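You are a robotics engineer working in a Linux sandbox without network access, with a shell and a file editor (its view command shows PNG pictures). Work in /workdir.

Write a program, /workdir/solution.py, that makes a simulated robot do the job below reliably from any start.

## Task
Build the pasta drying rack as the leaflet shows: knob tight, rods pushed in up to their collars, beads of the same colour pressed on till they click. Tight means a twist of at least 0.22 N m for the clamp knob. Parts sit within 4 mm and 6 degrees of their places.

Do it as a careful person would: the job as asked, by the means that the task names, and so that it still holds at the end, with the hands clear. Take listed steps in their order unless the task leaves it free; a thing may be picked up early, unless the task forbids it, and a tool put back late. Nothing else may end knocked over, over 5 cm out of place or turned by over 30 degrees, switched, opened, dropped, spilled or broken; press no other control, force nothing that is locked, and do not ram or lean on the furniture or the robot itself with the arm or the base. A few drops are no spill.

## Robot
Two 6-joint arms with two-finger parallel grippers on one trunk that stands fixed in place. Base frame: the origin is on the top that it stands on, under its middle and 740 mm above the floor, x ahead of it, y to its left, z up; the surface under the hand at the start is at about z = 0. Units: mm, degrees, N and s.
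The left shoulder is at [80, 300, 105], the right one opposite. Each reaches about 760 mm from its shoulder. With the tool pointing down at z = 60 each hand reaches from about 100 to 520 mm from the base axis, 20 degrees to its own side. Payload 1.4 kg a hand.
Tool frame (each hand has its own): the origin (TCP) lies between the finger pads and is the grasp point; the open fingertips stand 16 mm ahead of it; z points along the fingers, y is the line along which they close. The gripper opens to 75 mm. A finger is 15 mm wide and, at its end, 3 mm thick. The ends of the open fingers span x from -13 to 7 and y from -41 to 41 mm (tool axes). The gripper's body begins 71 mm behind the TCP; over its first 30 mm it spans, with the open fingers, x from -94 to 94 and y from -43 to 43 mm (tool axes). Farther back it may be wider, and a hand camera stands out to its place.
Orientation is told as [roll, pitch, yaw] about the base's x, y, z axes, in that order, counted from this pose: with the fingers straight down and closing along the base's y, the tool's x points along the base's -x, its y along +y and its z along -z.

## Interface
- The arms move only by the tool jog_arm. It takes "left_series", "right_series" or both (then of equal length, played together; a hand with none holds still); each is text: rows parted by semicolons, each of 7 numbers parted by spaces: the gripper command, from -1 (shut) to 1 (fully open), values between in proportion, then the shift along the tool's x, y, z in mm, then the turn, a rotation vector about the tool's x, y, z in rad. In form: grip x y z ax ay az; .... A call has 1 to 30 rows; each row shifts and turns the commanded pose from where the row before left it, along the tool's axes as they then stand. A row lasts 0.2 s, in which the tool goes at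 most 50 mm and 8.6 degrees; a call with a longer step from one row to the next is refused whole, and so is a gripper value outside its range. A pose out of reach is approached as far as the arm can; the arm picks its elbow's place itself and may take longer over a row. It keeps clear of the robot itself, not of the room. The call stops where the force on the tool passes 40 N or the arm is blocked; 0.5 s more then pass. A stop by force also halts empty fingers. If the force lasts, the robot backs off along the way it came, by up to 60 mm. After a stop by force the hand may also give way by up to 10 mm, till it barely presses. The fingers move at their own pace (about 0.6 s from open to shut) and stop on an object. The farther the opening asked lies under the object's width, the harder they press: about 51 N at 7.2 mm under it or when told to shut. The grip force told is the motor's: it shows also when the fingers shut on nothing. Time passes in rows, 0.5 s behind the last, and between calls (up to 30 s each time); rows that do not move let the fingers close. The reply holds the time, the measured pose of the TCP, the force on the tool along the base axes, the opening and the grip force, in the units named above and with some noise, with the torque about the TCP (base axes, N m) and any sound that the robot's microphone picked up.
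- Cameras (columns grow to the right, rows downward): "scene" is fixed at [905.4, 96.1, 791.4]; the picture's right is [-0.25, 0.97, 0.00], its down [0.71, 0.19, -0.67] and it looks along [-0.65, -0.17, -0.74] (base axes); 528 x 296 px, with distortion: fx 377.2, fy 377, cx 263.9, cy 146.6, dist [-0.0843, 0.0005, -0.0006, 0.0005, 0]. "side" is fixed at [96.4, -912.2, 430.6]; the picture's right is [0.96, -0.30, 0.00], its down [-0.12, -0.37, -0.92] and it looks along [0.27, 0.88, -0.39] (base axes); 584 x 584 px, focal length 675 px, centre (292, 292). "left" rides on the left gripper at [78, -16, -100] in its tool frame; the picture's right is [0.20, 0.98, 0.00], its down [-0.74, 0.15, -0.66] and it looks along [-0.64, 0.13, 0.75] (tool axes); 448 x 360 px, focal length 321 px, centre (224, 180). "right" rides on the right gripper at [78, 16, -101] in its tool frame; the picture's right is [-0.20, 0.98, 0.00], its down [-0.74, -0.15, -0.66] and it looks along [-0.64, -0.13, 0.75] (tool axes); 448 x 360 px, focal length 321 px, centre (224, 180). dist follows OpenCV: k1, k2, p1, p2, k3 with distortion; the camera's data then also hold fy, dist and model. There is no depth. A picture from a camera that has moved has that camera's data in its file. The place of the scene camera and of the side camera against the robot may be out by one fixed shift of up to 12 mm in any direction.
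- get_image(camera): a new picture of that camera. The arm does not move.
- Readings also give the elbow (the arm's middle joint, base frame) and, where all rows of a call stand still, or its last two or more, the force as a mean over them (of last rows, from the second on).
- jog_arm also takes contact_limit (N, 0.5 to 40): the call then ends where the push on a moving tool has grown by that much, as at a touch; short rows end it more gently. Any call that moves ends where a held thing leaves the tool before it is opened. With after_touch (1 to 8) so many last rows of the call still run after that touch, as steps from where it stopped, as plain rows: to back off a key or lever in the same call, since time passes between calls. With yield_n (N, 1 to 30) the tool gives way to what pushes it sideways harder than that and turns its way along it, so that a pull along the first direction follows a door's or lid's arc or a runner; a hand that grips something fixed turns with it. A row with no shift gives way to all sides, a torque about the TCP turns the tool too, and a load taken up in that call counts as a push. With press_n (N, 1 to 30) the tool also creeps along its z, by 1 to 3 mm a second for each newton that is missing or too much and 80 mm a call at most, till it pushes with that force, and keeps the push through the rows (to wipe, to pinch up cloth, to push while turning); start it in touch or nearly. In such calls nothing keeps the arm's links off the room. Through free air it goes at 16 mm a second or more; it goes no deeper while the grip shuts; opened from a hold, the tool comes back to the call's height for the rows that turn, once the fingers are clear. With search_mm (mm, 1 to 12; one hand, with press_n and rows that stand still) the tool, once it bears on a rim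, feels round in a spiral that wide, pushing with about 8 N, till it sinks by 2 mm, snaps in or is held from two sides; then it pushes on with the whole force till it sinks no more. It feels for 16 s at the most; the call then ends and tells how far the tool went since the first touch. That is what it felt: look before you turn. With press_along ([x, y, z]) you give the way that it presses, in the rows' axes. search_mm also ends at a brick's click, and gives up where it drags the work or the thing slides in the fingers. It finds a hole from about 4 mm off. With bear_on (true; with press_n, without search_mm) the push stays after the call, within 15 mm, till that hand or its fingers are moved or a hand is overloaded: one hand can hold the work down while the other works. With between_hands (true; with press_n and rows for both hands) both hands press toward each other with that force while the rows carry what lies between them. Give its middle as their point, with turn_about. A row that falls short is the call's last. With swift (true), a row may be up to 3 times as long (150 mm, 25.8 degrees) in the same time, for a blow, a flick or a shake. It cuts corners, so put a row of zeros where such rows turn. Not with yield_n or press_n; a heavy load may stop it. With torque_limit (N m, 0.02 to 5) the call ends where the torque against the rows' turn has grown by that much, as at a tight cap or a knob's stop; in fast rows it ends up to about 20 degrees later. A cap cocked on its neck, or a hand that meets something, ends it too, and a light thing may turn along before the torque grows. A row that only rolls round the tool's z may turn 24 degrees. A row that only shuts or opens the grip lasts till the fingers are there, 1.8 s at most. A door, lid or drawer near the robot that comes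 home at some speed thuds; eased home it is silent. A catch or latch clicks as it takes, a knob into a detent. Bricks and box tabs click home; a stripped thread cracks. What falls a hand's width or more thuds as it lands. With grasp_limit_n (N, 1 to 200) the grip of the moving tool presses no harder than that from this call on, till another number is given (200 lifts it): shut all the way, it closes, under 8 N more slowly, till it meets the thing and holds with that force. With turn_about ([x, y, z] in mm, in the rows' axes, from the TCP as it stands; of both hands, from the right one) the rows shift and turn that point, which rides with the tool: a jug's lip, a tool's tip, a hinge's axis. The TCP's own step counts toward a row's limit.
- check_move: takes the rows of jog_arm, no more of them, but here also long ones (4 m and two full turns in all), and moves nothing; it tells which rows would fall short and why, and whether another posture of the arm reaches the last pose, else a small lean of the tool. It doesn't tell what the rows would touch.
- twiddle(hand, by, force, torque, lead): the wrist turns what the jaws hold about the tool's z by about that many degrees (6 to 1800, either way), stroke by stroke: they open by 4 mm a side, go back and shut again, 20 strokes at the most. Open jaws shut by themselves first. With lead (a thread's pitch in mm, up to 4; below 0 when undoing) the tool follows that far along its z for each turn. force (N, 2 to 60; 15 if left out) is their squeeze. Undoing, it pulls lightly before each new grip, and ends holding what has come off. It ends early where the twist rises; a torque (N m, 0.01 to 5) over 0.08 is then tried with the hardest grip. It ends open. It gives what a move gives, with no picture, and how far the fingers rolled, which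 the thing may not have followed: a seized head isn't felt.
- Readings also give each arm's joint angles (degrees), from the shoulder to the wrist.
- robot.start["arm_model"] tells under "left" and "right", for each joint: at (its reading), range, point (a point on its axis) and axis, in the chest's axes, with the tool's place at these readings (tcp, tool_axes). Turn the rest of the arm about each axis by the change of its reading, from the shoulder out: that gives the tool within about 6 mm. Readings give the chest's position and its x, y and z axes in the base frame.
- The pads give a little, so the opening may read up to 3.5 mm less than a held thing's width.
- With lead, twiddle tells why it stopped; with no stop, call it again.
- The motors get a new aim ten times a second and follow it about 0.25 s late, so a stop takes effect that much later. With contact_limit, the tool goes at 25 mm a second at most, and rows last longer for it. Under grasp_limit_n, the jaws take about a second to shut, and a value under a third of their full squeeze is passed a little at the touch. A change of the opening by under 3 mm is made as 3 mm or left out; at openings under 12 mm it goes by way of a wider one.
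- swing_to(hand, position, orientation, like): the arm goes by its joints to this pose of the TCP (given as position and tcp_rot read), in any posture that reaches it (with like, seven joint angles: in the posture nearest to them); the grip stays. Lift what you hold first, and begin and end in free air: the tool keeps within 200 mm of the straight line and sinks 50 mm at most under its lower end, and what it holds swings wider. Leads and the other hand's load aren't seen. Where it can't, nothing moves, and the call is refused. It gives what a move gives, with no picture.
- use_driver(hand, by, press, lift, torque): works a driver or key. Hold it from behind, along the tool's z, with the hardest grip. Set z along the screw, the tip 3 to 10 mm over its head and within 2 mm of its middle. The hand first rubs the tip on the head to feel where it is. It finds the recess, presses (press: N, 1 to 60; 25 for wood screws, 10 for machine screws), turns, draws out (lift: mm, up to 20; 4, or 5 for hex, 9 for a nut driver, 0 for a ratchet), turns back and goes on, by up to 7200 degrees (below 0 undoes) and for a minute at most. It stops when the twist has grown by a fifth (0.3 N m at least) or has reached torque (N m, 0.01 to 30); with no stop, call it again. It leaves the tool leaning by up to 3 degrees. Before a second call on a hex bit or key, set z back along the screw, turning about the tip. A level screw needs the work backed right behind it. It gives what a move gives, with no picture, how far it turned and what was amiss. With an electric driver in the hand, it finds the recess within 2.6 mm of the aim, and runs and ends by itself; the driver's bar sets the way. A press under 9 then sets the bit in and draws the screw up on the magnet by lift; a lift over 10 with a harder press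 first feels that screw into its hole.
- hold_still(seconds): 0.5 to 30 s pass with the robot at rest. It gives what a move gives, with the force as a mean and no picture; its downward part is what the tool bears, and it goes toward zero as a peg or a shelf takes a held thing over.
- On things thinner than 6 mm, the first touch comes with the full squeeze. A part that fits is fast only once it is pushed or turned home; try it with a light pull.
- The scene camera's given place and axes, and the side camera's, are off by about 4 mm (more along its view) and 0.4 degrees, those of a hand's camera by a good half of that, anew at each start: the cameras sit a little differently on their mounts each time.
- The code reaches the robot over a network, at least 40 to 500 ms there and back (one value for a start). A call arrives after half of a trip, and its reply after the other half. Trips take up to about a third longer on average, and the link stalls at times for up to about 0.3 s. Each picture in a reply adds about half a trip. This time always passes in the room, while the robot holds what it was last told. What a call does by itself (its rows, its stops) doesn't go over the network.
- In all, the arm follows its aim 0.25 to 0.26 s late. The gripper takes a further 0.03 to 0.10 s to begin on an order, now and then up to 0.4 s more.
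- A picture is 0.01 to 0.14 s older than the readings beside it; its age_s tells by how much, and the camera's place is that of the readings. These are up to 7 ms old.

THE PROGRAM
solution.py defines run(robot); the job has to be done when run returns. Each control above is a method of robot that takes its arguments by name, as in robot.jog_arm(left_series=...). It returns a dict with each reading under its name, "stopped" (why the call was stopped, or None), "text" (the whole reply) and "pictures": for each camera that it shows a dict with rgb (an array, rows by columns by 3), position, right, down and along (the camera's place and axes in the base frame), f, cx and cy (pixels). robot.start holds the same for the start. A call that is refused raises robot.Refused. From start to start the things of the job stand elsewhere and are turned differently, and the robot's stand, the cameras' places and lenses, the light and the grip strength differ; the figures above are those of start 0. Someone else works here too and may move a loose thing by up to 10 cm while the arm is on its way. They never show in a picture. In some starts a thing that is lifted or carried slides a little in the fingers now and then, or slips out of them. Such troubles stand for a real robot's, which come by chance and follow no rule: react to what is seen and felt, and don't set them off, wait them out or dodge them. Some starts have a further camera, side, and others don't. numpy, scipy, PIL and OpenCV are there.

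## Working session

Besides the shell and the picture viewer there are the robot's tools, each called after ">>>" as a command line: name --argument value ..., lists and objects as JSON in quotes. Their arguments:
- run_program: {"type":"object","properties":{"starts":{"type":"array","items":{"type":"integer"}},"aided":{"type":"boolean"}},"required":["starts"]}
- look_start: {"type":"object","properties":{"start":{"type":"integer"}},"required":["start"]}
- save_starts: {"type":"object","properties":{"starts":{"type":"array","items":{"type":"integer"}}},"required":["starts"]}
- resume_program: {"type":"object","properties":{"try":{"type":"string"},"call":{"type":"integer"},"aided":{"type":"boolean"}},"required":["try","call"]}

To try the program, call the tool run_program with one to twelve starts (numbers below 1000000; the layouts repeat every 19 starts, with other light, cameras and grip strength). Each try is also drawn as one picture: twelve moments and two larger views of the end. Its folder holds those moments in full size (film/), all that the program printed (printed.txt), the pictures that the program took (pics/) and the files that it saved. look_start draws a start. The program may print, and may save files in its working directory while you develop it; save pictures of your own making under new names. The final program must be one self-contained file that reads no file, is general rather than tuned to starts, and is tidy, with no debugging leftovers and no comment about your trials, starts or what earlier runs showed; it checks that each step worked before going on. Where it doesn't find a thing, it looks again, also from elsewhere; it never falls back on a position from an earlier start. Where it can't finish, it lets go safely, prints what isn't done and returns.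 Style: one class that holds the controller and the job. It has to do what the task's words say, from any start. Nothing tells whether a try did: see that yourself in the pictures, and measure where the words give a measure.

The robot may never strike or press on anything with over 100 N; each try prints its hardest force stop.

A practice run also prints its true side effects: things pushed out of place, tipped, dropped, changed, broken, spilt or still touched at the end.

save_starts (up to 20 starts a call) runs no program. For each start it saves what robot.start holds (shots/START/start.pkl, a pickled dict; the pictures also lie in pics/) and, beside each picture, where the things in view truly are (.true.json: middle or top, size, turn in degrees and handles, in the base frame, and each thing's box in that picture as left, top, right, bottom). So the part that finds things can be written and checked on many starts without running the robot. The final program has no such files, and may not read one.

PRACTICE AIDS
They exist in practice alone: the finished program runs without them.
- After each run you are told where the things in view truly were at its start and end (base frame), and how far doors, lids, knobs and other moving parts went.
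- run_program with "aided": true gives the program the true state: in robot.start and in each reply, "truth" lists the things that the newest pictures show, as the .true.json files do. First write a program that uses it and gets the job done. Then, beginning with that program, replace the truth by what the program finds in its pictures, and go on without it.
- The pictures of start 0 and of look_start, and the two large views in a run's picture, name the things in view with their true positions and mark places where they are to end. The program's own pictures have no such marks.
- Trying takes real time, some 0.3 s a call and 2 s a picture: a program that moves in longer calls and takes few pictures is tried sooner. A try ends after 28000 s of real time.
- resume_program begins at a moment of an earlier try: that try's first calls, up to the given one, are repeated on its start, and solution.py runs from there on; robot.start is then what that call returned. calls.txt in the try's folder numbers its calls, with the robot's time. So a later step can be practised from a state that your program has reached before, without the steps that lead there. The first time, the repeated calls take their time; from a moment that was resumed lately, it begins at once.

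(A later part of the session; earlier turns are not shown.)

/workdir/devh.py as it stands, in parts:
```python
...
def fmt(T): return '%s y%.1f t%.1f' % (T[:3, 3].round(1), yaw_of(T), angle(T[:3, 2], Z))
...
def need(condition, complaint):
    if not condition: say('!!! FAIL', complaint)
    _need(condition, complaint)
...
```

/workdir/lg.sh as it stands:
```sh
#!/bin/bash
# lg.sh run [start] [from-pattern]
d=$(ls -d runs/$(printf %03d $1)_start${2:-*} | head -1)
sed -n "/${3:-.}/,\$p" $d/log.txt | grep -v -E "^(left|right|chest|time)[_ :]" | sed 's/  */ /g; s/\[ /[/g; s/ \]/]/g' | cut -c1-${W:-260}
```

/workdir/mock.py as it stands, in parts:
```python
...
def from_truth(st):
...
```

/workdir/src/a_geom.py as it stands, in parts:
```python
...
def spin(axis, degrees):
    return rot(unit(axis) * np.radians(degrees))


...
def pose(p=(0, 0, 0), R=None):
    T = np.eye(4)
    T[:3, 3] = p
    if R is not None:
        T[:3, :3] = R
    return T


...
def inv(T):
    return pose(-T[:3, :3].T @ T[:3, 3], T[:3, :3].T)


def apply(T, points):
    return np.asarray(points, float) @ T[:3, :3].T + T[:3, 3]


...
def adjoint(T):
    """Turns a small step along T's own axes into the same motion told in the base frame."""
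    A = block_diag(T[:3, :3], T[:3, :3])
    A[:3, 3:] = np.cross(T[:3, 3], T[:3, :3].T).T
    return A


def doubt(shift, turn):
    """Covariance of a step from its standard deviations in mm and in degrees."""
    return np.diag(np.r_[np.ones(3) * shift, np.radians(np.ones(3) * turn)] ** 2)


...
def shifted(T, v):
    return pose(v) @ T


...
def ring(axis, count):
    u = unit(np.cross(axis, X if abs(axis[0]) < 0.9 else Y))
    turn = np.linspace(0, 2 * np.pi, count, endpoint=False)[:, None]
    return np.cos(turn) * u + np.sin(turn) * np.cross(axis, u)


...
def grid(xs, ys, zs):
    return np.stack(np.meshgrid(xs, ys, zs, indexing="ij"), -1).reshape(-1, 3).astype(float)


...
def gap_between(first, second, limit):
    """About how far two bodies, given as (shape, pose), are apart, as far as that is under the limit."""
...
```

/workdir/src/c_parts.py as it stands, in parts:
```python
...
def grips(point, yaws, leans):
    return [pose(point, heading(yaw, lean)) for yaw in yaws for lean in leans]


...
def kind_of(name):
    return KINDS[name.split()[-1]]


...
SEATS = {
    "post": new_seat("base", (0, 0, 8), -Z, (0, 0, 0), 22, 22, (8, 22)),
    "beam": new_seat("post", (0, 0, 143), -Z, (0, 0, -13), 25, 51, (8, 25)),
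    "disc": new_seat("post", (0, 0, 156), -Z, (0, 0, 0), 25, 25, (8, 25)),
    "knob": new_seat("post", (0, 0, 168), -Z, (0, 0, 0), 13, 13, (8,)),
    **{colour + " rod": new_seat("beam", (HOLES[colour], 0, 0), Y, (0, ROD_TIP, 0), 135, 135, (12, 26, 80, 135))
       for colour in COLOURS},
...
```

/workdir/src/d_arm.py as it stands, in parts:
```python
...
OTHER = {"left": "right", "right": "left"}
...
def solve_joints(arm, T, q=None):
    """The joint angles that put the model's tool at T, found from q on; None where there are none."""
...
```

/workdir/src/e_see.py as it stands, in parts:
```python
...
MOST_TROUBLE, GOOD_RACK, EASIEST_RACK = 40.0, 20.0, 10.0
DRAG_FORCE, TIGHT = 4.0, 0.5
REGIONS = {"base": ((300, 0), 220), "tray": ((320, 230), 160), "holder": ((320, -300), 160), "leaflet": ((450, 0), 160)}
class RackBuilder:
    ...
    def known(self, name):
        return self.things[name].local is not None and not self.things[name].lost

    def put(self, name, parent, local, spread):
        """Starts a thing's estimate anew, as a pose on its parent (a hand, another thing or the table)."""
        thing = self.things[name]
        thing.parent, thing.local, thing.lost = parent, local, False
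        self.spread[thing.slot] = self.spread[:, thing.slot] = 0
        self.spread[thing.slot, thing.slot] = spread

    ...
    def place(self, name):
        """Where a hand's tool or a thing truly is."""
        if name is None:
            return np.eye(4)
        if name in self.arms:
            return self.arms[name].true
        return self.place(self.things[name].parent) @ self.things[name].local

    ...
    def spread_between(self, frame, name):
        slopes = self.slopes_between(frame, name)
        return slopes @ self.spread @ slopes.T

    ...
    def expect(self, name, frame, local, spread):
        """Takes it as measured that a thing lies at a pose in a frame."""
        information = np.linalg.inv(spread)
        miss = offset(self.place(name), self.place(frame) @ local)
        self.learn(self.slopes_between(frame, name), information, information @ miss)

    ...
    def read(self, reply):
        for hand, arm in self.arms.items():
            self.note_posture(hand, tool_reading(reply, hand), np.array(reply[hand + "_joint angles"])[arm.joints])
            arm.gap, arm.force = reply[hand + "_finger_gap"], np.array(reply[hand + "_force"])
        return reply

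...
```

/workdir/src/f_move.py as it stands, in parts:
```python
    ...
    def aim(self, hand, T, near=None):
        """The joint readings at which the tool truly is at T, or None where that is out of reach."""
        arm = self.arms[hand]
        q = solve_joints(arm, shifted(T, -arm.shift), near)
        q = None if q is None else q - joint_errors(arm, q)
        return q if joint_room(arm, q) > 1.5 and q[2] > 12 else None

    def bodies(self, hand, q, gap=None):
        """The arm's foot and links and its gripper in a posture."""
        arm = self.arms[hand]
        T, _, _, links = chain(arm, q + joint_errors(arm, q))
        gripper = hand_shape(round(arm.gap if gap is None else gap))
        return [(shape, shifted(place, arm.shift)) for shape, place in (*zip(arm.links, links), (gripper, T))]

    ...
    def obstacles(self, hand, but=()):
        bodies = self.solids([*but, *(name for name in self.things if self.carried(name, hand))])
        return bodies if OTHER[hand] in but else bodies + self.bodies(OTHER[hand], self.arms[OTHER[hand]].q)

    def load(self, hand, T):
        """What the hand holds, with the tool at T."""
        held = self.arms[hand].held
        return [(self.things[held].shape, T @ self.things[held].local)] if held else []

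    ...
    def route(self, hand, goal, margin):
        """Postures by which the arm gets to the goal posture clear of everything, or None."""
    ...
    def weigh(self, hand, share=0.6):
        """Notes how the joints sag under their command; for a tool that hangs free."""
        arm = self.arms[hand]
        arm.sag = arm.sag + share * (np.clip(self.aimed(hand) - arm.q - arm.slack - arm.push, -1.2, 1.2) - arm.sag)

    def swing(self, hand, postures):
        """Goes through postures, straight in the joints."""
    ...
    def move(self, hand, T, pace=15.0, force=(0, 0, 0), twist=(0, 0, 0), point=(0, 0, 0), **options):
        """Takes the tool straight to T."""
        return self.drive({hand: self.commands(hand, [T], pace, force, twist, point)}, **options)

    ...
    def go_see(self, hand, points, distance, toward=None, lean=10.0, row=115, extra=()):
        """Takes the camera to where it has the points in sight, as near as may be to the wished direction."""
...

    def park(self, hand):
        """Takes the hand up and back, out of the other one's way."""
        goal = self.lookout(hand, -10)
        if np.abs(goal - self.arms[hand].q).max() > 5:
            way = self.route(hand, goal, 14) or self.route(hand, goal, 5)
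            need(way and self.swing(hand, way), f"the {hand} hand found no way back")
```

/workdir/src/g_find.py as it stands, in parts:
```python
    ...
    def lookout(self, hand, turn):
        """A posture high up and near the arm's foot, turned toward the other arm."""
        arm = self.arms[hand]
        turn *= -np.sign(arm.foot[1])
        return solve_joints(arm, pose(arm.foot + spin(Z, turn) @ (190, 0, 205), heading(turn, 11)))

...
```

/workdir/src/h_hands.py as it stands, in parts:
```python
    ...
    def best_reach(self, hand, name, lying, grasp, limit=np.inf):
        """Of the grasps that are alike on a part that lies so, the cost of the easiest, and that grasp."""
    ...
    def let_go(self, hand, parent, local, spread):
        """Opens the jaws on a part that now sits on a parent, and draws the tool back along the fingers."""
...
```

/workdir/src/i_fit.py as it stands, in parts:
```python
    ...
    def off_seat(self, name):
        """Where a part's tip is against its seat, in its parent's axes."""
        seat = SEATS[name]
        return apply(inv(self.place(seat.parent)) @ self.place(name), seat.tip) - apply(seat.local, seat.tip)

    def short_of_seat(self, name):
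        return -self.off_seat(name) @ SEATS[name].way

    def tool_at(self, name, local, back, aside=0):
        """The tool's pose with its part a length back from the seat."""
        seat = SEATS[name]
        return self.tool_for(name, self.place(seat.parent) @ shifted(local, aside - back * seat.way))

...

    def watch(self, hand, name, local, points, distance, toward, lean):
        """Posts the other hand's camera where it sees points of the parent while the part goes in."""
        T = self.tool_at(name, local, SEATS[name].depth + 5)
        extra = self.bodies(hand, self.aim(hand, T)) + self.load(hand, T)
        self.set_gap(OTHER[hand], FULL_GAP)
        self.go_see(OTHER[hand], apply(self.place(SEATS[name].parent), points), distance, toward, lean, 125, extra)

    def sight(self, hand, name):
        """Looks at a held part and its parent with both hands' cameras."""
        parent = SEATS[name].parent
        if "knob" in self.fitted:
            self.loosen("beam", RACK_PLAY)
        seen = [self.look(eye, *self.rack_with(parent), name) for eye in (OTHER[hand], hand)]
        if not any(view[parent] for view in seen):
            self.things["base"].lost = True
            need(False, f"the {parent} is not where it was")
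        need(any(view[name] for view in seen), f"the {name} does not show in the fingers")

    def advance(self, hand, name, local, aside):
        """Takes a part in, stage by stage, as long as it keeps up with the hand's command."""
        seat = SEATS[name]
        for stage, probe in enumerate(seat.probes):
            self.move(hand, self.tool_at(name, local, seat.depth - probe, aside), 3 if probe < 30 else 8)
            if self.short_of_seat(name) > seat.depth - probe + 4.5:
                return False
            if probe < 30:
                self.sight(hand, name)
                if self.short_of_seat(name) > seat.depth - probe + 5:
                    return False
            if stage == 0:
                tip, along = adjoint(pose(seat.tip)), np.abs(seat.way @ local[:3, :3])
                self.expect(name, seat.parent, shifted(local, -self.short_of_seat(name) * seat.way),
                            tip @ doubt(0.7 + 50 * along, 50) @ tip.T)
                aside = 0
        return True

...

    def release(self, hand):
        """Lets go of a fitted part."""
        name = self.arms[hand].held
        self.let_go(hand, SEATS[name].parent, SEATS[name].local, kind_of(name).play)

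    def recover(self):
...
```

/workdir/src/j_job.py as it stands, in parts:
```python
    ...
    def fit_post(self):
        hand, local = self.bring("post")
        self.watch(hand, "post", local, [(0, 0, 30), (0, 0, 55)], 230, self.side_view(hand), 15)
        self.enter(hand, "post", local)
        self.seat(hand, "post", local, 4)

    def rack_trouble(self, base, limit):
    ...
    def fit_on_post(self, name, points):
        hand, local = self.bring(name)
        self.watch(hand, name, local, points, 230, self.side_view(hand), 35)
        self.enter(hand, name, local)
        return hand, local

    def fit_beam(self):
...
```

```bash
cd /workdir && W=210 ./lg.sh 30 5 "^#673" | grep -v -E "^ (holder|tray)|TRUTH" | head -70;  W=210 ./lg.sh 30 5 "^#250" | grep -v -E "^ (holder|tray)|TRUTH" | sed -n '1,/END/p'
```

```text
#673 t1168 PIC right
 post True m0.76 n78 d[-0. -0.4 0.] [0.1 0. 0.2] -> [314.1 -37.5 8.] y7.8 t0.3
 blue rod True m0.85 n69 d[-0.1 -0.1 -0.] [0. 0. 0.1] -> [417.9 -132.2 151.4] y8.1 t9.8
#674 t1171 r 9r d[-6.8 53.2 -0.5] at[417.2 -124.8 152.] dq[0.2 -0.2 0.3 0. 0.1 -0.3] F[0.8 0.5 -0.1] M[-0.04, -0.04, -0.05] g8.9 
#675 t1173 r 9r d[-8.5 48. -0.] at[408.8 -76.8 152.] dq[0. 0. 0. 0. 0. 0.] F[-1.8 -1.8 -1.9] M[0.02, -0.01, 0.05] g8.9 right hand out of reach, approached as far as the arm can: row 8 (row 8: the arm would meet
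#676 t1180 r 30r d[17.1 -99.2 -3.2] at[425.9 -176. 148.8] dq[-1.9 -1.3 0.8 1.6 7.7 -4.6] F[-0.7 7. -1.5] M[0.26, 0.04, -0.68] g9.2 
#677 t1184 r 18r d[1.1 8.7 0.3] at[427. -167.3 149.1] dq[-1.9 -0.9 1. 2.5 9.7 -4.1] F[1.2 8.6 -0.3] M[0.42, 0.05, -0.66] g9.2 
#678 t1190 r 22r d[-0.5 -3.8 -0.5] at[426.5 -171.1 148.6] dq[-2. -1. 1.1 3.1 9.9 -4.2] F[1.7 8.1 0.9] M[0.49, 0.03, -0.63] g9.2 
#679 t1195 r 21r d[-0.2 -5. -0.3] at[426.3 -176. 148.3] dq[-1.9 -1.1 1.2 3. 9.9 -4.] F[0. 8.6 -0.6] M[0.42, 0.0, -0.68] g9.2 
#680 t1200 r 25r d[-0.1 6.2 1.4] at[426.2 -169.9 149.7] dq[-1.3 -0.6 1. 3.1 8.1 -3.3] F[-1.9 6. -1.2] M[0.39, -0.03, -0.59] g9.2 
#681 t1200 PIC left
 beam False m0.23 n194 d[1.1 1. -0.2] [-0.1 0.2 -0.7] -> [315.2 -37.9 150.3] y8.7 t0.8
 blue rod False m0.29 n218 d[-1.1 -0.2 -1.1] [0.2 0.2 -0.2] -> [420. -124.5 154.7] y7.1 t11.7
#682 t1200 PIC right
 post False m0.31 n102 d[-0.2 0. -0.] [0. -0. 0.] -> [314.1 -37.5 8.] y7.8 t0.3
 blue rod False m0.36 n69 d[-0.1 -0. -0.] [-0. 0. -0.1] -> [420.8 -123.2 154.5] y7.1 t11.7
!!! FAIL the beam is not where it was
=== RECOVER NoneType: None

#683 t1203 l 1r d[0.1 0.4 0.4] at[318.3 3.3 239.7] dq[-0.2 0.2 -0.4 0.1 -0.8 -1.] F[0.5 -0.4 -0.1] M[-0.01, 0.01, -0.03] g74.9 
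#683 t1203 r 4r d[-1.3 1.3 0.2] at[425.7 -167.3 149.7] dq[-0.7 -0.7 0.9 1.1 1.9 -1.9] F[0.3 3.9 0.1] M[-0.01, -0.01, -0.41] g9.2 
#684 t1206 r 11r d[-0.1 -21. -3.] at[425.6 -188.2 146.8] dq[-2.3 -1.4 0.7 1.9 8.2 -3.5] F[-0.7 7.8 -1.] M[0.26, -0.01, -0.46] g8.9 
#685 t1208 l 5r d[-92.4 50.8 -76.6] at[226. 54.1 163.1] dq[-0.1 -0.3 0.3 0.2 -0.3 -1.] F[0. 0.8 -0.5] M[-0.05, 0.0, -0.02] g74.9 
#686 t1208 PIC left
 find base False 0.4s [(0.44, [332, -79, 0], -3), (0.3, [332, -88, 0], 7), (0.25, [341, -79, 0], -13), (0.24, [359, -106, 0], 87)]
#687 t1210 l 4r d[4.4 12.6 21.] at[230.1 67.3 183.3] dq[-0.3 0.5 -0.5 0.3 -0.3 -1.3] F[-1.5 1.6 -2.4] M[-0.06, -0.05, 0.04] g74.9 
#688 t1210 PIC left
 find base False 0.4s [(0.38, [364, -105, 0], 87), (0.33, [328, -87, 0], 7), (0.29, [337, -78, 0], -3), (0.26, [337, -78, 0], -13)]
#689 t1213 l 6r d[-28.6 -61.4 -18.5] at[201.2 5.7 164.4] dq[-0. -0.5 0.6 -0.3 -0.4 -1.3] F[1.9 -3.5 2.4] M[0.06, -0.01, 0.05] g74.9 
#690 t1213 PIC left
 find base False 0.4s [(0.42, [337, -87, 0], -3), (0.32, [319, -105, 0], 87), (0.21, [337, -87, 0], 7), (0.2, [337, -96, 0], -13)]
#691 t1216 l 7r d[144.2 58.5 -1.2] at[344.1 64.5 162.4] dq[-0.2 1.2 -1.7 0.9 -0.4 -1.1] F[-1.9 0.9 0.1] M[0.0, -0.02, 0.06] g74.9 
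#692 t1216 PIC left
 find base False 0.4s [(0.44, [337, -78, 0], -3), (0.37, [337, -87, 0], 7), (0.35, [355, -96, 0], 87), (0.07, [541, -78, 0], -43)]
#693 t1220 l 9r d[-230.9 22.8 19.5] at[113.4 87.2 181.9] dq[-0.3 -0.8 0.6 0.2 -0.3 -1.5] F[1.1 -1.5 1.9] M[-0.02, -0.03, 0.01] g74.9 
#694 t1220 PIC left
 find base False 0.5s [(0.28, [304, -78, 0], -3), (0.12, [214, -105, 0], 27), (0.1, [241, -123, 0], 37), (0.09, [277, -141, 0], -53)]
#695 t1223 l 7r d[198.8 -38.3 19.3] at[311.9 49.8 200.5] dq[-0.3 0.6 -0.6 -0.3 -0.8 -1.1] F[-1.3 1.1 -2.4] M[0.01, 0.0, 0.02] g74.9 
#696 t1223 PIC left
 base True m0.52 n126 d[-4.2 1.5 1.1] [0. 0.1 -0.1] -> [333.1 -76.5 0.1] y-3.0 t0.0
 find base True 0.6s [(0.47, [337, -78, 0], -3), (0.41, [328, -78, 0], 7), (0.3, [355, -105, 0], 87), (0.24, [337, -78, 0], 67)]
#697 t1227 r 9r d[-5.9 -57.3 5.4] at[418.7 -250.4 152.1] dq[-1.2 -0.2 0.4 1.2 5.6 -2.5] F[-6.2 5.9 -3.3] M[0.18, -0.09, -0.42] g8.9 
#698 t1228 l 1r d[0. -0. 0.] at[312.2 49.8 200.4] dq[-0.3 0.6 -0.6 -0.2 -0.8 -1.2] F[-1.3 1.1 -1.] M[0.05, 0.0, -0.02] g74.9 
#699 t1230 l 5r d[16.6 -98.7 40.7] at[328.8 -48.9 241.1] dq[0.2 1.1 -1.6 0.9 -0.3 -0.5] F[-2.3 3.2 -3.8] M[-0.04, 0.0, 0.01] g74.9 
#700 t1230 PIC left
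 beam False m0.27 n196 d[1.7 -0.8 -0.1] [0.4 0.8 0.5] -> [334.2 -77.7 150.3] y-1.4 t0.8
 blue rod False m0.35 n167 d[-1.1 0.1 -1.3] [0.1 0.2 -0.] -> [420.4 -204.9 156.2] y-2.5 t11.1
#701 t1230 PIC right
 post False m0.27 n90 d[2.5 -0. 0.1] [0. -0.3 -0.] -> [333.7 -77.1 8.] y-2.4 t0.2
 blue rod False m0.43 n70 d[0. 0. 0.2] [-0.2 0. -0.1] -> [421.2 -204.9 156.1] y-2.6 t11.0
!!! FAIL the beam is not where it was
=== RECOVER NoneType: None

#702 t1232 l 1r d[-0.2 -0.1 0.1] at[328.7 -49.1 241.2] dq[0.1 0.8 -1. 0.6 -0.2 -0.6] F[-1.5 0.9 -1.9] M[-0.04, -0.01, -0.03] g74.9 
#702 t1232 r 3r d[-1.1 0.9 -1.2] at[418.4 -250. 151.] dq[-0.8 -0.5 0.7 0.8 2.2 -1.4] F[1.8 2.5 -0.5] M[0.01, -0.03, -0.21] g8.9 
#703 t1234 r 6r d[-0.7 -8.6 -2.1] at[417.7 -258.6 148.8] dq[-1.7 -1.1 0.6 1.8 5. -2.3] F[1.8 6.2 -0.5] M[-0.02, -0.06, -0.39] g8.9 
#704 t1236 l 5r d[-83.1 66.8 -79.8] at[245.6 17.7 161.6] dq[-0. -0.1 -0. 0. -0.4 -0.8] F[2.9 -3.8 3.3] M[0.05, 0.01, -0.03] g74.9 
#705 t1236 PIC left
 base True m0.84 n216 d[-2.6 1.1 0.1] [0.5 0. -3.3] -> [339.7 -135.5 0.] y-6.3 t0.0
 find base True 0.7s [(0.7, [342, -137, 0], -3), (0.69, [342, -137, 0], -13), (0.49, [327, -137, 0], -3), (0.19, [342, -146, 0], 7)]
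#706 t1240 r 8r d[-4.9 -54.7 2.6] at[412.6 -313.4 151.5] dq[-1. -0. 0.3 0.3 6.4 -3.8] F[-4.2 5. -3.5] M[0.45, -0.11, -0.51] g9.2 
#707 t1241 l 1r d[0. 0. 0.] at[245.4 18.4 160.7] dq[-0. -0.1 -0.2 0.1 -0.4 -0.8] F[1.2 -0.7 1.] M[0.03, 0.0, -0.01] g74.9 
#708 t1243 l 7r d[22.4 -121.5 67.] at[267.8 -103.1 227.7] dq[0.3 0.2 -0.2 -0.4 -0.5 -0.5] F[-0.5 3.2 -2.5] M[0.03, 0.02, -0.01] g74.9 
#709 t1243 PIC left
 post False m0.08 n25 d[0.1 0.3 -0.] [-0. 0. 0.] -> [340.2 -136.1 7.9] y-5.7 t0.2
 beam False m0.19 n208 d[-1. 1.2 -1.] [-0.1 1.4 -0.2] -> [340.7 -136.8 150.2] y-4.8 t0.7
 blue rod False m0.37 n215 d[-0.9 -0.8 0.1] [-0.4 0.1 -0.1] -> [418.2 -268.2 156.1] y-7.3 t11.0
#710 t1243 PIC right
 post False m0.38 n93 d[-1.3 0.1 0.] [0. -0.2 0.2] -> [340.2 -136.1 7.9] y-5.7 t0.2
 blue rod False m0.39 n70 d[0. -0. 0.3] [-0.2 0. -0.2] -> [419.2 -268.2 156.1] y-7.5 t11.0
#250 t493 l 2r d[-0.4 -0.9 -1.3] at[311.6 -36.2 198.1] dq[0.4 -0.5 -0.1 -0.1 0.6 -0.1] F[1. -1.1 1.7] M[0.01, 0.01, 0.0] g48.2 
#251 t494 l 1r d[-0.4 0.4 0.] at[311.2 -35.8 198.1] dq[0.4 -0.1 -0.6 0.3 0.6 -0.1] F[-0.4 2.2 -0.3] M[-0.05, 0.02, 0.0] g32.0 
#252 t501 l 19r {'torque_limit': 0.3} d[6.5 2.9 -0.7] at[317.7 -32.9 197.4] dq[0. 0.1 -1. 1.2 -0.3 -1.3] F[1.5 -2.5 0.7] M[-0.06, -0.04, 0.22] g32.0 
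#253 t502 l 1r d[-0.3 0.4 1.2] at[317.4 -32.5 198.6] dq[-0.1 -0.2 -0.3 0.5 -0.4 -0.7] F[0. -0.5 -0.8] M[0.01, -0.01, 0.03] g48.2 
#254 t502 PIC right
 beam True m0.82 n367 d[-0.2 -0.3 0.] [0.1 0. -0.9] -> [314.7 -35.6 151.5] y6.4 t0.5
 knob True m0.70 n89 d[-0.1 -0. -0.3] [-0.1 -0.1 0.] -> [314.9 -35.3 176.2] y6.6 t0.3
#255 t502 PIC left
 beam True m0.85 n293 d[0. 0.3 0.1] [-0.2 -0.1 -0.8] -> [314.7 -35.6 151.5] y6.3 t0.5
 knob True m0.59 n91 d[-0. 0.3 -0.2] [-0.1 -0. 0.] -> [315. -35.3 176.1] y6.6 t0.3
#256 t508 l 17r d[-6.8 -2.4 1.6] at[311.2 -35. 200.1] dq[0.3 0.2 -0.3 0.1 0.6 0.4] F[-0.3 2.8 -1.8] M[-0.04, 0.02, -0.02] g48.2 
#257 t509 l 1r d[0.7 -0.5 -0.2] at[311.8 -35.5 199.9] dq[0.2 0.1 -0.4 0.3 0.3 0.1] F[-0.5 -0.4 0.7] M[0.05, 0.0, -0.02] g32.0 
#258 t511 l 19r {'torque_limit': 0.3} d[-0.1 0.9 0.2] at[311.7 -34.6 200.] dq[0. 0. 0. 0. 0. 0.] F[0.8 3.1 0.8] M[0.0, -0.05, -0.21] g32.0 stopped in row 4 (left hand): the torque grew by the amount asked; the 
#259 t512 l 1r d[-0. -0. 0.1] at[311.7 -34.6 200.1] dq[-0.1 0.2 -0. -0.1 0.1 -0.1] F[1.1 -1.9 2.1] M[0.03, 0.03, -0.18] g32.0 
#260 t513 l 1r d[0.4 -0. 0.] at[312.1 -34.7 200.1] dq[-0.1 0.2 -0.1 -0.1 -0.2 -0.6] F[-0.6 1.4 -0.6] M[-0.03, 0.04, 0.01] g48.2 
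#261 t513 PIC right
 beam True m0.82 n366 d[0.4 -0.2 -0.2] [0.1 -0.1 0.7] -> [314.7 -35.6 151.5] y6.4 t0.5
 knob True m0.61 n40 d[0.1 -0.1 -0.1] [0. -0. -0.] -> [315. -35.2 176.] y6.6 t0.3
#262 t513 PIC left
 beam True m0.77 n48 d[0.5 -0.2 -0.1] [0. 0.1 0.4] -> [314.8 -35.6 151.5] y6.4 t0.5
 knob True m0.49 n90 d[-0.4 -0.2 0.4] [0. -0.1 -0.] -> [315. -35.3 176.2] y6.6 t0.3
#263 t515 l 3r d[0.2 -0.9 1.6] at[312.1 -35. 201.4] dq[0.3 0.4 -0.2 -0.1 0.2 -0.6] F[-1.2 2.2 -1.8] M[0.01, 0.01, -0.05] g48.2 
#264 t517 l 1r d[0.5 -0.7 -0.3] at[312.6 -35.7 201.1] dq[0.1 -0. 0.2 -0.4 -0.4 -0.9] F[0.8 -1. 1.2] M[0.0, 0.05, 0.02] g32.0 
#265 t518 l 4r d[-0.9 0.1 -1.2] at[311.7 -35.5 199.9] dq[-0.1 0.7 2. 0.2 -2.6 -2.8] F[0.7 -2.2 5.1] M[0.07, 0.0, 0.2] g32.0 
#266 t520 l 4r d[0. 0.4 0.4] at[311.7 -35.1 200.3] dq[-0.4 1. 1.5 0.8 -2.8 -3.] F[0.5 -4.2 8.] M[0.1, 0.08, 0.34] g32.0 
#267 t522 l 4r d[0.4 0.6 0.] at[312.1 -34.5 200.3] dq[-0.3 1.3 1.2 1.4 -2.6 -2.9] F[0.9 -5.5 7.6] M[0.15, 0.08, 0.43] g32.0 
#268 t523 l 4r d[0.2 -0.2 -0.3] at[312.3 -34.6 200.] dq[-0.4 1.1 1.4 1.4 -2.8 -3.3] F[-0.2 -1.8 5.7] M[0.06, -0.01, 0.35] g32.0 
#269 t525 l 4r d[0.5 0.2 -0.1] at[312.8 -34.4 199.9] dq[-0.3 1. 1.5 1.6 -2.6 -3.3] F[-1. -3. 5.2] M[0.07, -0.03, 0.38] g32.0 
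#270 t526 l 5r d[0.1 0.3 -0.1] at[312.9 -34.1 199.8] dq[-0.3 1.3 1. 2.2 -2.7 -3.4] F[0.3 -2.1 6.2] M[0.01, 0.02, 0.45] g32.0 
#271 t528 l 5r d[0.3 0.3 0.] at[313.2 -33.9 199.8] dq[-0.3 1.3 1. 2.4 -2.7 -3.7] F[-0.3 -1.6 6.1] M[0.06, -0.04, 0.46] g32.0 
#272 t530 l 5r d[0.3 0. 0.1] at[313.5 -33.8 199.9] dq[-0.3 1.1 1.4 2.2 -2.7 -4.] F[-0.2 -1.1 5.3] M[0.06, -0.06, 0.52] g32.0 
#273 t531 l 3r d[-0.2 -0.1 -0.1] at[313.3 -34. 199.8] dq[-0.3 1. 1.5 2.2 -2.5 -3.5] F[-0.4 -1.1 3.5] M[-0.05, -0.03, 0.41] g32.0 
#274 t533 l 5r d[0.3 0.5 0.1] at[313.6 -33.5 199.9] dq[-0.3 1.1 1.4 2.3 -2.7 -4.5] F[0.1 -1.7 5.8] M[0.02, -0.01, 0.58] g32.0 
#275 t534 l 3r d[-0.1 -0.3 -0.] at[313.4 -33.8 199.9] dq[-0.3 1.1 1.4 2.3 -2.5 -4.] F[-0.6 -1.2 5.1] M[-0.01, 0.01, 0.43] g32.0 
#276 t536 l 5r d[0.3 0.7 -0.2] at[313.8 -33.1 199.8] dq[-0.2 1.6 0.7 3.1 -2.5 -4.2] F[-2.7 0.5 3.5] M[0.07, -0.04, 0.72] g32.0 
#277 t538 l 3r d[-0.3 -0.2 -0.] at[313.5 -33.3 199.8] dq[-0.3 1.5 0.8 3. -2.3 -3.7] F[-1.1 -1.1 4.1] M[0.02, 0.02, 0.48] g32.0 
#278 t539 l 5r d[0.7 0. 0.3] at[314.2 -33.3 200.1] dq[-0.2 1.2 1.1 2.8 -2.4 -4.7] F[-1.7 -1. 4.9] M[0.06, 0.01, 0.67] g32.0 
#279 t541 l 3r d[-0.1 -0.2 0.] at[314. -33.4 200.1] dq[-0.3 1.3 1.1 2.9 -2.3 -4.1] F[-0.6 -1.6 5.1] M[0.0, 0.0, 0.55] g32.0 
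#280 t542 l 3r d[1. 0.3 1.1] at[315. -33.1 201.2] dq[0. 0.2 0.1 -0.2 -0.3 -0.9] F[0.2 -1.1 0.9] M[0.01, -0.06, 0.06] g32.0 
#281 t543 l 1r d[-0.3 0.4 -1.1] at[314.7 -32.8 200.1] dq[-0. 0.2 -0.2 -0.1 -0.3 -0.9] F[0.7 -1.7 1.1] M[0.0, 0.01, 0.03] g48.2 
#282 t545 l 5r d[-1.8 -0.3 -0.7] at[312.9 -33. 199.4] dq[-0.3 -0.1 -0.1 -0. -0.8 -1.1] F[-0.9 0.6 -0.9] M[-0.06, 0.03, 0.03] g48.2 
#283 t547 l 6r d[-14.1 17.2 30.8] at[298.8 -15.8 230.2] dq[-0.3 -0. -0.6 0.4 -0.8 -0.7] F[1. -0.8 0.5] M[-0.01, -0.05, -0.01] g48.2 
#284 t547 PIC left
 beam True m0.90 n235 d[-0. -0.1 0.1] [-0.3 0.3 -2.6] -> [314.8 -35.8 151.5] y4.2 t0.7
 knob True m0.61 n87 d[-0.3 0.1 -0.] [-0. -0.1 -0.] -> [315. -35.3 176.1] y6.6 t0.3
#285 t547 PIC right
 beam True m0.81 n370 d[-0. -0.1 0.] [0.3 -0.1 -0.5] -> [315. -35.8 151.5] y3.9 t0.5
 knob True m0.72 n89 d[0. -0. -0.2] [-0. -0.1 -0.] -> [315. -35.4 176.1] y6.6 t0.3
=== END tighten_knob None
```

```bash
cd /workdir && python3 - <<'E'
s=open('src/i_fit.py').read()
a=s.index("    def watch(self"); b=s.index("    def sight(self")
s=s[:a]+'''    def watch(self, hand, name, local, points, distance, toward, lean):
        """Posts the other hand's camera where it sees points of the parent while the part goes in."""
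        extra = []
        for back in np.linspace(0, SEATS[name].over, 3):
            T = self.tool_at(name, local, back)
            extra += self.bodies(hand, self.aim(hand, T)) + self.load(hand, T)
        self.go_see(OTHER[hand], apply(self.place(SEATS[name].parent), points), distance, toward, lean, 125, extra)

'''+s[b:]
a=s.index("    def advance(self"); b=s.index("    def release(self")
s=s[:a]+'''    def advance(self, hand, name, local, probe, aside):
        """Takes a part in as deep as the probe. Tells whether it has kept up with the hand's command."""
        back = SEATS[name].depth - probe
        self.move(hand, self.tool_at(name, local, back, aside), 3 if probe < 30 else 6)
        if self.short_of_seat(name) < back + 4.5 and probe < 30:
            self.sight(hand, name)
        return self.short_of_seat(name) < back + 4.5

    def enter(self, hand, name, local):
        """Finds the way in for a held part. Each miss makes the places around it less likely."""
        seat = SEATS[name]
        across = ring(seat.way, 4)[:2]
        cells = grid(*[np.arange(-6, 6.1, 0.5)] * 2, 0)[:, :2]
        catches = np.exp(-(np.linalg.norm(cells[:, None] - cells, axis=2) / 1.6) ** 2)
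        odds = np.ones(len(cells))
        if seat.over > seat.depth:
            self.sight(hand, name)
            self.move(hand, self.tool_at(name, local, seat.depth + 10), 6)
        for attempt in range(14):
            if attempt % 2 == 0:
                self.sight(hand, name)
                self.weigh(hand)
            slopes = across @ local[:3, :3] @ np.c_[np.eye(3), np.cross(np.eye(3), seat.tip).T]
            spread = slopes @ self.spread_between(seat.parent, name) @ slopes.T + 0.8 ** 2 * np.eye(2)
            prior = (1 + (cells @ np.linalg.inv(spread) * cells).sum(1) / 4) ** -3
            aside = cells[(catches @ (odds * prior)).argmax()] @ across
            for _ in range(3):
                self.move(hand, self.tool_at(name, local, seat.depth + 3.5, aside), 4)
                self.weigh(hand)
                if np.linalg.norm(across @ (self.off_seat(name) - aside)) < 1.2:
                    break
            start = self.off_seat(name)
            if self.advance(hand, name, local, seat.probes[0], aside):
                tip, along = adjoint(pose(seat.tip)), np.abs(seat.way @ local[:3, :3])
                self.expect(name, seat.parent, shifted(local, -self.short_of_seat(name) * seat.way),
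                            tip @ doubt(0.7 + 50 * along, 50) @ tip.T)
                return
            tried = across @ (start + self.off_seat(name)) / 2
            odds *= 1 - 0.8 * np.exp(-(np.linalg.norm(cells - tried, axis=1) / 1.4) ** 2)
            self.move(hand, self.tool_at(name, local, seat.depth + 9, aside), 5)
        need(False, f"the {name} found no way in")

    def work_in(self, hand, name, local):
        """Takes an entered part on, stage by stage. Where it catches or binds, it is eased back and lined up anew."""
        seat = SEATS[name]
        for before, probe in zip(seat.probes, seat.probes[1:]):
            aside = 0
            for attempt in range(10):
                if self.advance(hand, name, local, probe, aside):
                    break
                caught = probe < 30
                back = seat.depth - before + 3 if caught else self.short_of_seat(name) + 2
                aside = self.random.normal(size=2) @ ring(seat.way, 4)[:2] * (0.5 + 0.15 * attempt)
                self.move(hand, self.tool_at(name, local, back, aside), 4)
                if attempt % 3 == 2 or not caught:
                    self.sight(hand, name)
                    self.move(hand, self.tool_at(name, local, back, aside), 4)
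            else:
                need(False, f"the {name} is stuck in its hole")

    def seat(self, hand, name, local, force):
        """Pushes a part that is in its hole home, checks that it is, and lets go."""
        seat = SEATS[name]
        for more in (0, 1, 2):
            self.move(hand, self.tool_at(name, local, 0), 5, (force + more) * self.place(seat.parent)[:3, :3] @ seat.way)
            self.sight(hand, name)
            if self.short_of_seat(name) < 2:
                break
        need(self.short_of_seat(name) < 3, f"the {name} did not go home")
        self.fitted.add(name)
        self.release(hand)

'''+s[b:]
s=s.replace('''        """Lets go of a fitted part."""
        name = self.arms[hand].held
        self.let_go(hand, SEATS[name].parent, SEATS[name].local, kind_of(name).play)
''','''        """Lets go of a fitted part."""
        name = self.arms[hand].held
        self.let_go(hand, SEATS[name].parent, SEATS[name].local, kind_of(name).play)
''')
open('src/i_fit.py','w').write(s)

s=open('src/c_parts.py').read()
s=s.replace("(12, 26, 80, 135)","(12, 26, 48, 75, 105, 135)")
open('src/c_parts.py','w').write(s)

s=open('src/j_job.py').read()
s=s.replace('''        self.enter(hand, "post", local)
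''','''        self.enter(hand, "post", local)
        self.work_in(hand, "post", local)
''')
s=s.replace('''        self.enter(hand, name, local)
        return hand, local''','''        self.enter(hand, name, local)
        self.work_in(hand, name, local)
        return hand, local''')
s=s.replace('''        self.enter(hand, name, local)
        self.seat(hand, name, local, 1)''','''        self.enter(hand, name, local)
        self.work_in(hand, name, local)
        self.seat(hand, name, local, 1)''')
open('src/j_job.py','w').write(s)

s=open('src/i_fit.py').read()
s=s.replace('''        if self.short_of_seat(name) < back + 4.5 and probe < 30:''','''        if self.short_of_seat(name) < back + 4.5 and probe < 30 and back:''')
open('src/i_fit.py','w').write(s)

s=open('src/e_see.py').read()
s=s.replace('''        return self.things[name].local is not None and not self.things[name].lost
''','''        thing = self.things[name]
        return thing.local is not None and not thing.lost and (thing.parent not in self.things or self.known(thing.parent))
''').replace("DRAG_FORCE, TIGHT = 4.0, 0.5","DRAG_FORCE, TIGHT = 4.0, 0.46")
open('src/e_see.py','w').write(s)

s=open('src/f_move.py').read()
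a=s.index("    def park(self")
s=s[:a]+'''    def park(self, *hands):
        """Takes hands up and back, each as soon as it has a free way."""
        for margin, hand in product((14, 14, 7, 3), hands):
            goal = self.lookout(hand, -10)
            if np.abs(goal - self.arms[hand].q).max() > 5:
                way = self.route(hand, goal, margin)
                if way:
                    self.swing(hand, way)
        need(all(np.abs(self.lookout(hand, -10) - self.arms[hand].q).max() <= 5 for hand in hands), "a hand found no way back")
'''
open('src/f_move.py','w').write(s)
E
sed -n '/STEP fit_rod_yellow/,$p' v/mock8.txt | cut -c1-110 | head -40; python3 - <<'E'
from mock import *
for st,n in ((14,'blue rod'),(3,'green bead')):
    c=from_truth(st); print(st,fmt(c.place('base')),fmt(c.place('tray')),fmt(c.place('holder')),fmt(c.place('leaflet')))
    for m in c.things:
        if m.split()[-1] in ('rod','bead'):
            k=kind_of(m); print(m,fmt(c.place(m)),[round(c.best_reach(k.hands[0],m,c.place(m),g)[0],1) for g in k.grasps])
E
```

```text
=== STEP fit_rod_yellow t492 cpu170
#249 t495 l 13r  d[ 12.  421.3 -33.6] at[247.8 332.3 206. ] dq[0. 0. 0. 0. 0. 0.] F[0. 0. 0.] M[0, 0, 0.6] g75
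#250 t496 r 1r  d[0. 0. 0.] at[ 340.7 -163.3  194.8] dq[0. 0. 0. 0. 0. 0.] F[0. 0. 0.] M[0, 0, 0.6] g30.0 
#251 t498 r 10r  d[  72.7 -236.9 -114.5] at[ 413.4 -400.2   80.3] dq[0. 0. 0. 0. 0. 0.] F[0. 0. 0.] M[0, 0, 0.
#252 t500 r 7r  d[ -1.6  -0.2 -33.9] at[ 411.8 -400.4   46.4] dq[0. 0. 0. 0. 0. 0.] F[0. 0. 0.] M[0, 0, 0.6] g
#253 t501 r 5r  d[  0.8   0.3 -17.1] at[ 412.6 -400.1   29.2] dq[0. 0. 0. 0. 0. 0.] F[0. 0. 0.] M[0, 0, 0.6] g
#254 t502 r 1r  d[0. 0. 0.] at[ 412.6 -400.1   29.2] dq[0. 0. 0. 0. 0. 0.] F[0. 0. 0.] M[0, 0, 0.6] g9.0 
#255 t504 r 6r  d[ 0.3  0.6 33.2] at[ 413.  -399.5   62.4] dq[0. 0. 0. 0. 0. 0.] F[0. 0. 0.] M[0, 0, 0.6] g9.0
#256 t506 r 9r  d[-144.3  105.7   89. ] at[ 268.7 -293.8  151.3] dq[0. 0. 0. 0. 0. 0.] F[0. 0. 0.] M[0, 0, 0.6
#257 t507 l 1r  d[0. 0. 0.] at[247.8 332.3 206. ] dq[0. 0. 0. 0. 0. 0.] F[0. 0. 0.] M[0, 0, 0.6] g75.0 
#258 t510 l 14r  d[ -67.9 -442.9   16.4] at[ 179.9 -110.5  222.4] dq[0. 0. 0. 0. 0. 0.] F[0. 0. 0.] M[0, 0, 0.
#259 t512 r 5r  d[ 1.3 11.   1.1] at[ 270.  -282.8  152.4] dq[0. 0. 0. 0. 0. 0.] F[0. 0. 0.] M[0, 0, 0.6] g9.0
#260 t513 r 2r  d[-3.5 -1.  -2. ] at[ 266.6 -283.8  150.4] dq[0. 0. 0. 0. 0. 0.] F[0. 0. 0.] M[0, 0, 0.6] g9.0
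#261 t513 r 2r  d[3.7 0.4 2. ] at[ 270.2 -283.4  152.3] dq[0. 0. 0. 0. 0. 0.] F[0. 0. 0.] M[0, 0, 0.6] g9.0 
#262 t516 r 8r  d[-3.  15.4 -1. ] at[ 267.2 -268.   151.3] dq[0. 0. 0. 0. 0. 0.] F[0. 0. 0.] M[0, 0, 0.6] g9.0
#263 t517 r 7r  d[ 0.1 15.4 -0. ] at[ 267.3 -252.6  151.6] dq[0. 0. 0. 0. 0. 0.] F[0. 0. 0.] M[0, 0, 0.6] g9.0
#264 t520 r 9r  d[-2.1 54.3 -0.1] at[ 265.2 -198.4  151.5] dq[0. 0. 0. 0. 0. 0.] F[0. 0. 0.] M[0, 0, 0.6] g9.0
#265 t522 r 9r  d[-3.2 53.9 -0.2] at[ 262.1 -144.4  151.3] dq[0. 0. 0. 0. 0. 0.] F[0. 0. 0.] M[0, 0, 0.6] g9.0
#266 t523 r 2r  d[ 0.9  5.  -0.5] at[ 263.  -139.5  150.8] dq[0. 0. 0. 0. 0. 0.] F[0. 0. 0.] M[0, 0, 0.6] g9.0
#267 t524 r 1r  d[-0.9 -0.3 -0.4] at[ 262.2 -139.7  150.4] dq[0. 0. 0. 0. 0. 0.] F[0. 0. 0.] M[0, 0, 0.6] g9.0
#268 t524 r 1r  d[0. 0. 0.] at[ 262.2 -139.7  150.4] dq[0. 0. 0. 0. 0. 0.] F[0. 0. 0.] M[0, 0, 0.6] g29.0 
#269 t526 r 7r  d[-16.   -2.7  43.7] at[ 246.1 -142.5  194. ] dq[0. 0. 0. 0. 0. 0.] F[0. 0. 0.] M[0, 0, 0.6] g
=== END fit_rod_yellow None
      TRUTH 
=== STEP fit_rod_red t526 cpu171
!!! FAIL the left hand found no way back
=== RECOVER NoneType: None

      TRUTH 
#270 t527 l 1r  d[-0.4 -1.1  0. ] at[ 179.5 -111.6  222.4] dq[0. 0. 0. 0. 0. 0.] F[0. 0. 0.] M[0, 0, 0.6] g75.
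#270 t527 r 1r  d[-1.5 -0.1  1.6] at[ 244.7 -142.6  195.6] dq[0. 0. 0. 0. 0. 0.] F[0. 0. 0.] M[0, 0, 0.6] g29.
!!! FAIL the left hand found no way back
=== RECOVER NoneType: None

      TRUTH 
#271 t528 l 1r  d[-0.4 -1.1  0. ] at[ 179.1 -112.7  222.4] dq[0. 0. 0. 0. 0. 0.] F[0. 0. 0.] M[0, 0, 0.6] g75.
#271 t528 r 1r  d[-1.5 -0.1  1.6] at[ 243.2 -142.7  197.2] dq[0. 0. 0. 0. 0. 0.] F[0. 0. 0.] M[0, 0, 0.6] g29.
!!! FAIL the left hand found no way back
=== RECOVER NoneType: None

14 [ 371. -100.    0.] y-6.0 t0.0 [372. 151.   0.] y-6.0 t0.0 [ 375. -393.    0.] y11.0 t0.0 [518.5 -90.    0. ] y0.0 t0.0
red rod [ 351. -398.   29.] y11.0 t0.0 [inf, inf, inf, inf, np.float64(29.2)]
red bead [289. 169.  26.] y-6.0 t0.0 [np.float64(9.7), np.float64(10.1), np.float64(9.2), np.float64(8.1)]
yellow rod [ 400. -388.   29.] y11.0 t0.0 [inf, inf, inf, inf, np.float64(15.3)]
yellow bead [343. 164.  26.] y-6.0 t0.0 [np.float64(9.9), np.float64(10.2), np.float64(9.3), np.float64(8.2)]
green rod [ 449. -378.   29.] y11.0 t0.0 [inf, inf, inf, inf, np.float64(9.6)]
green bead [296. 244.  26.] y-6.0 t0.0 [np.float64(10.2), np.float64(10.6), np.float64(9.8), np.float64(14.5)]
blue rod [ 302. -408.   29.] y11.0 t0.0 [inf, inf, inf, inf, inf]
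blue bead [351. 238.  26.] y-6.0 t0.0 [np.float64(10.2), np.float64(10.7), np.float64(9.8), np.float64(9.9)]
3 [222.   3.   0.] y-1.0 t0.0 [245. 245.   0.] y0.0 t0.0 [ 252. -234.    0.] y0.0 t0.0 [368.5  10.    0. ] y0.0 t0.0
red rod [ 228. -234.   29.] y0.0 t0.0 [np.float64(6.2), np.float64(4.9), np.float64(4.5), inf, np.float64(3.6)]
red bead [160. 255.  26.] y0.0 t0.0 [inf, inf, inf, inf]
yellow rod [ 278. -234.   29.] y0.0 t0.0 [np.float64(4.7), np.float64(5.0), np.float64(4.5), np.float64(15.2), np.float64(3.7)]
yellow bead [215. 255.  26.] y0.0 t0.0 [np.float64(11.9), np.float64(10.8), np.float64(9.8), inf]
green rod [ 328. -234.   29.] y0.0 t0.0 [np.float64(4.8), np.float64(5.0), np.float64(4.5), np.float64(9.2), np.float64(3.7)]
green bead [160. 330.  26.] y0.0 t0.0 [inf, inf, inf, inf]
blue rod [ 178. -234.   29.] y0.0 t0.0 [inf, np.float64(13.7), inf, inf, np.float64(18.7)]
blue bead [215. 330.  26.] y0.0 t0.0 [inf, np.float64(20.4), np.float64(10.4), inf]
```

```bash
cd /workdir && python3 - <<'E'
from mock import *
c=from_truth(3); a=c.arms['left']; print(a.limits, a.points)
for m in ('red bead','green bead'):
  for lean in (0,10,20,30):
    for roll in (-30,-20,-10,0,10,20,30):
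        T=c.place(m)@pose(R=spin(Y,roll))@grips((0,6,9),[-90],[lean])[0]; q=solve_joints(a,T)
        if q is None: continue
        B=c.bodies('left',q,40); ob=c.obstacles('left',[m,'right'])
        print(m,lean,roll,q.round(),'own',[round(gap_between(B[-1],o,60)) for o in B[:2]],'obst',round(min(gap_between(B[-1],o,20) for o in ob),1))
E
grep -l "robot's body" runs/*/log.txt runs/*/printed.txt runs/*/calls.txt 2>/dev/null | head
```

```text
[[-148.  -88.    2.  -88.    2. -118.]
 [ 173.  118.  175.   88.  178.  118.]] [[ 60.1 299.9  64.1]
 [ 80.1 299.7 105. ]
 [193.3 299.  343.6]
 [445.2 297.2 355.5]
 [483.6 297.  280.9]
 [443.5 297.1 246.2]]
red bead 0 -30 [ 82. -47. 158.  64. 120. -10.] own [-13, -17] obst -6.3
red bead 0 -20 [ 64. -46. 155.  62. 108. -27.] own [-5, -8] obst -3.4
red bead 0 -10 [ 50. -40. 152.  62.  98. -40.] own [4, -2] obst 0.3
red bead 0 0 [ 40. -31. 148.  63.  90. -50.] own [12, 9] obst 4.3
red bead 0 10 [ 32. -21. 143.  66.  85. -58.] own [21, 17] obst 0.9
red bead 0 20 [ 27. -10. 138.  70.  81. -64.] own [28, 25] obst -2.1
red bead 0 30 [ 24.   0. 133.  74.  78. -69.] own [25, 30] obst -4.9
red bead 10 -30 [ 80. -64. 160.  67. 117. -17.] own [-24, -11] obst -7.6
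red bead 10 -20 [ 54. -61. 157.  63. 100. -39.] own [-13, -15] obst -4.8
red bead 10 -10 [ 38. -50. 154.  63.  88. -53.] own [0, -7] obst -1.0
red bead 10 0 [ 28. -38. 149.  64.  81. -62.] own [9, 5] obst 3.1
red bead 10 10 [ 22. -26. 145.  67.  77. -68.] own [19, 14] obst -0.1
red bead 10 20 [ 18. -14. 140.  70.  74. -72.] own [24, 24] obst -3.1
red bead 10 30 [ 16.  -2. 135.  74.  73. -76.] own [26, 31] obst -5.7
red bead 20 -30 [ 67. -83. 161.  70. 108. -33.] own [-27, -17] obst -7.6
red bead 20 -20 [ 31. -72. 159.  66.  83. -60.] own [-17, -14] obst -5.5
red bead 20 -10 [ 19. -56. 155.  65.  74. -71.] own [-5, -11] obst -1.6
red bead 20 0 [ 13. -41. 150.  66.  71. -76.] own [6, 1] obst 2.6
red bead 20 10 [ 10. -28. 146.  68.  69. -79.] own [15, 14] obst -0.6
red bead 20 20 [  8. -15. 141.  71.  67. -82.] own [23, 23] obst -3.4
red bead 20 30 [  7.  -3. 136.  75.  67. -83.] own [29, 32] obst -6.0
red bead 30 -30 [ -26.  -78.  161.   84.   50. -120.] own [-27, -21] obst -7.8
red bead 30 -20 [  -9.  -68.  158.   74.   57. -100.] own [-18, -15] obst -5.0
red bead 30 -10 [ -5. -53. 155.  71.  59. -96.] own [-5, -10] obst -1.1
red bead 30 0 [ -4. -39. 151.  70.  60. -94.] own [5, 0] obst 3.0
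red bead 30 10 [ -3. -26. 146.  71.  61. -93.] own [13, 14] obst -0.2
red bead 30 20 [ -2. -14. 142.  74.  61. -92.] own [19, 23] obst -3.2
red bead 30 30 [ -2.  -3. 137.  77.  61. -92.] own [27, 33] obst -5.8
green bead 0 -30 [ 33. -84. 161.  77. 106. -61.] own [-31, -30] obst -7.1
green bead 0 -20 [ 11. -70. 159.  71.  94. -79.] own [-17, -20] obst -4.1
green bead 0 -10 [  6. -54. 155.  69.  91. -84.] own [-7, -12] obst -0.1
green bead 0 0 [  5. -40. 151.  69.  90. -85.] own [5, 0] obst 4.0
green bead 0 10 [  3. -27. 146.  70.  89. -87.] own [15, 15] obst 0.8
green bead 0 20 [  3. -14. 142.  73.  89. -87.] own [24, 26] obst -2.2
green bead 0 30 [  2.  -3. 137.  76.  89. -88.] own [29, 33] obst -4.9
green bead 10 -30 [ -66.  -69.  160.   86.   59. -158.] own [-32, -26] obst -7.5
green bead 10 -20 [ -30.  -65.  157.   75.   72. -119.] own [-16, -23] obst -4.8
green bead 10 -10 [ -18.  -52.  154.   72.   77. -108.] own [-5, -11] obst -0.9
green bead 10 0 [ -12.  -39.  149.   71.   80. -102.] own [6, 2] obst 3.2
green bead 10 10 [ -9. -26. 145.  72.  82. -99.] own [16, 14] obst -0.1
green bead 10 20 [ -8. -14. 140.  75.  83. -97.] own [26, 25] obst -3.0
green bead 10 30 [ -6.  -2. 135.  78.  83. -96.] own [28, 35] obst -5.6
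green bead 20 -30 [ -79.  -48.  158.   87.   58. -180.] own [-29, -21] obst -7.1
green bead 20 -20 [ -53.  -50.  155.   80.   63. -148.] own [-17, -22] obst -4.4
green bead 20 -10 [ -37.  -43.  151.   76.   68. -130.] own [-4, -10] obst -0.8
green bead 20 0 [ -27.  -33.  147.   75.   72. -119.] own [11, 0] obst 3.1
green bead 20 10 [ -21.  -22.  143.   75.   75. -112.] own [19, 13] obst -0.2
green bead 20 20 [ -18.  -11.  138.   77.   77. -107.] own [28, 26] obst -3.3
green bead 20 30 [ -15.   -0.  134.   80.   78. -103.] own [29, 35] obst -5.9
green bead 30 -30 [ -81.  -31.  156.   85.   60. -188.] own [-31, -27] obst -6.3
green bead 30 -20 [ -64.  -34.  152.   82.   61. -165.] own [-17, -22] obst -3.5
green bead 30 -10 [ -49.  -30.  149.   80.   64. -146.] own [-3, -10] obst -0.1
green bead 30 0 [ -39.  -24.  145.   79.   67. -133.] own [13, 2] obst 3.8
green bead 30 10 [ -32.  -15.  141.   79.   70. -124.] own [23, 16] obst 0.2
green bead 30 20 [ -27.   -6.  137.   80.   72. -117.] own [30, 27] obst -2.9
green bead 30 30 [ -23.    3.  132.   83.   73. -111.] own [28, 38] obst -5.7
```

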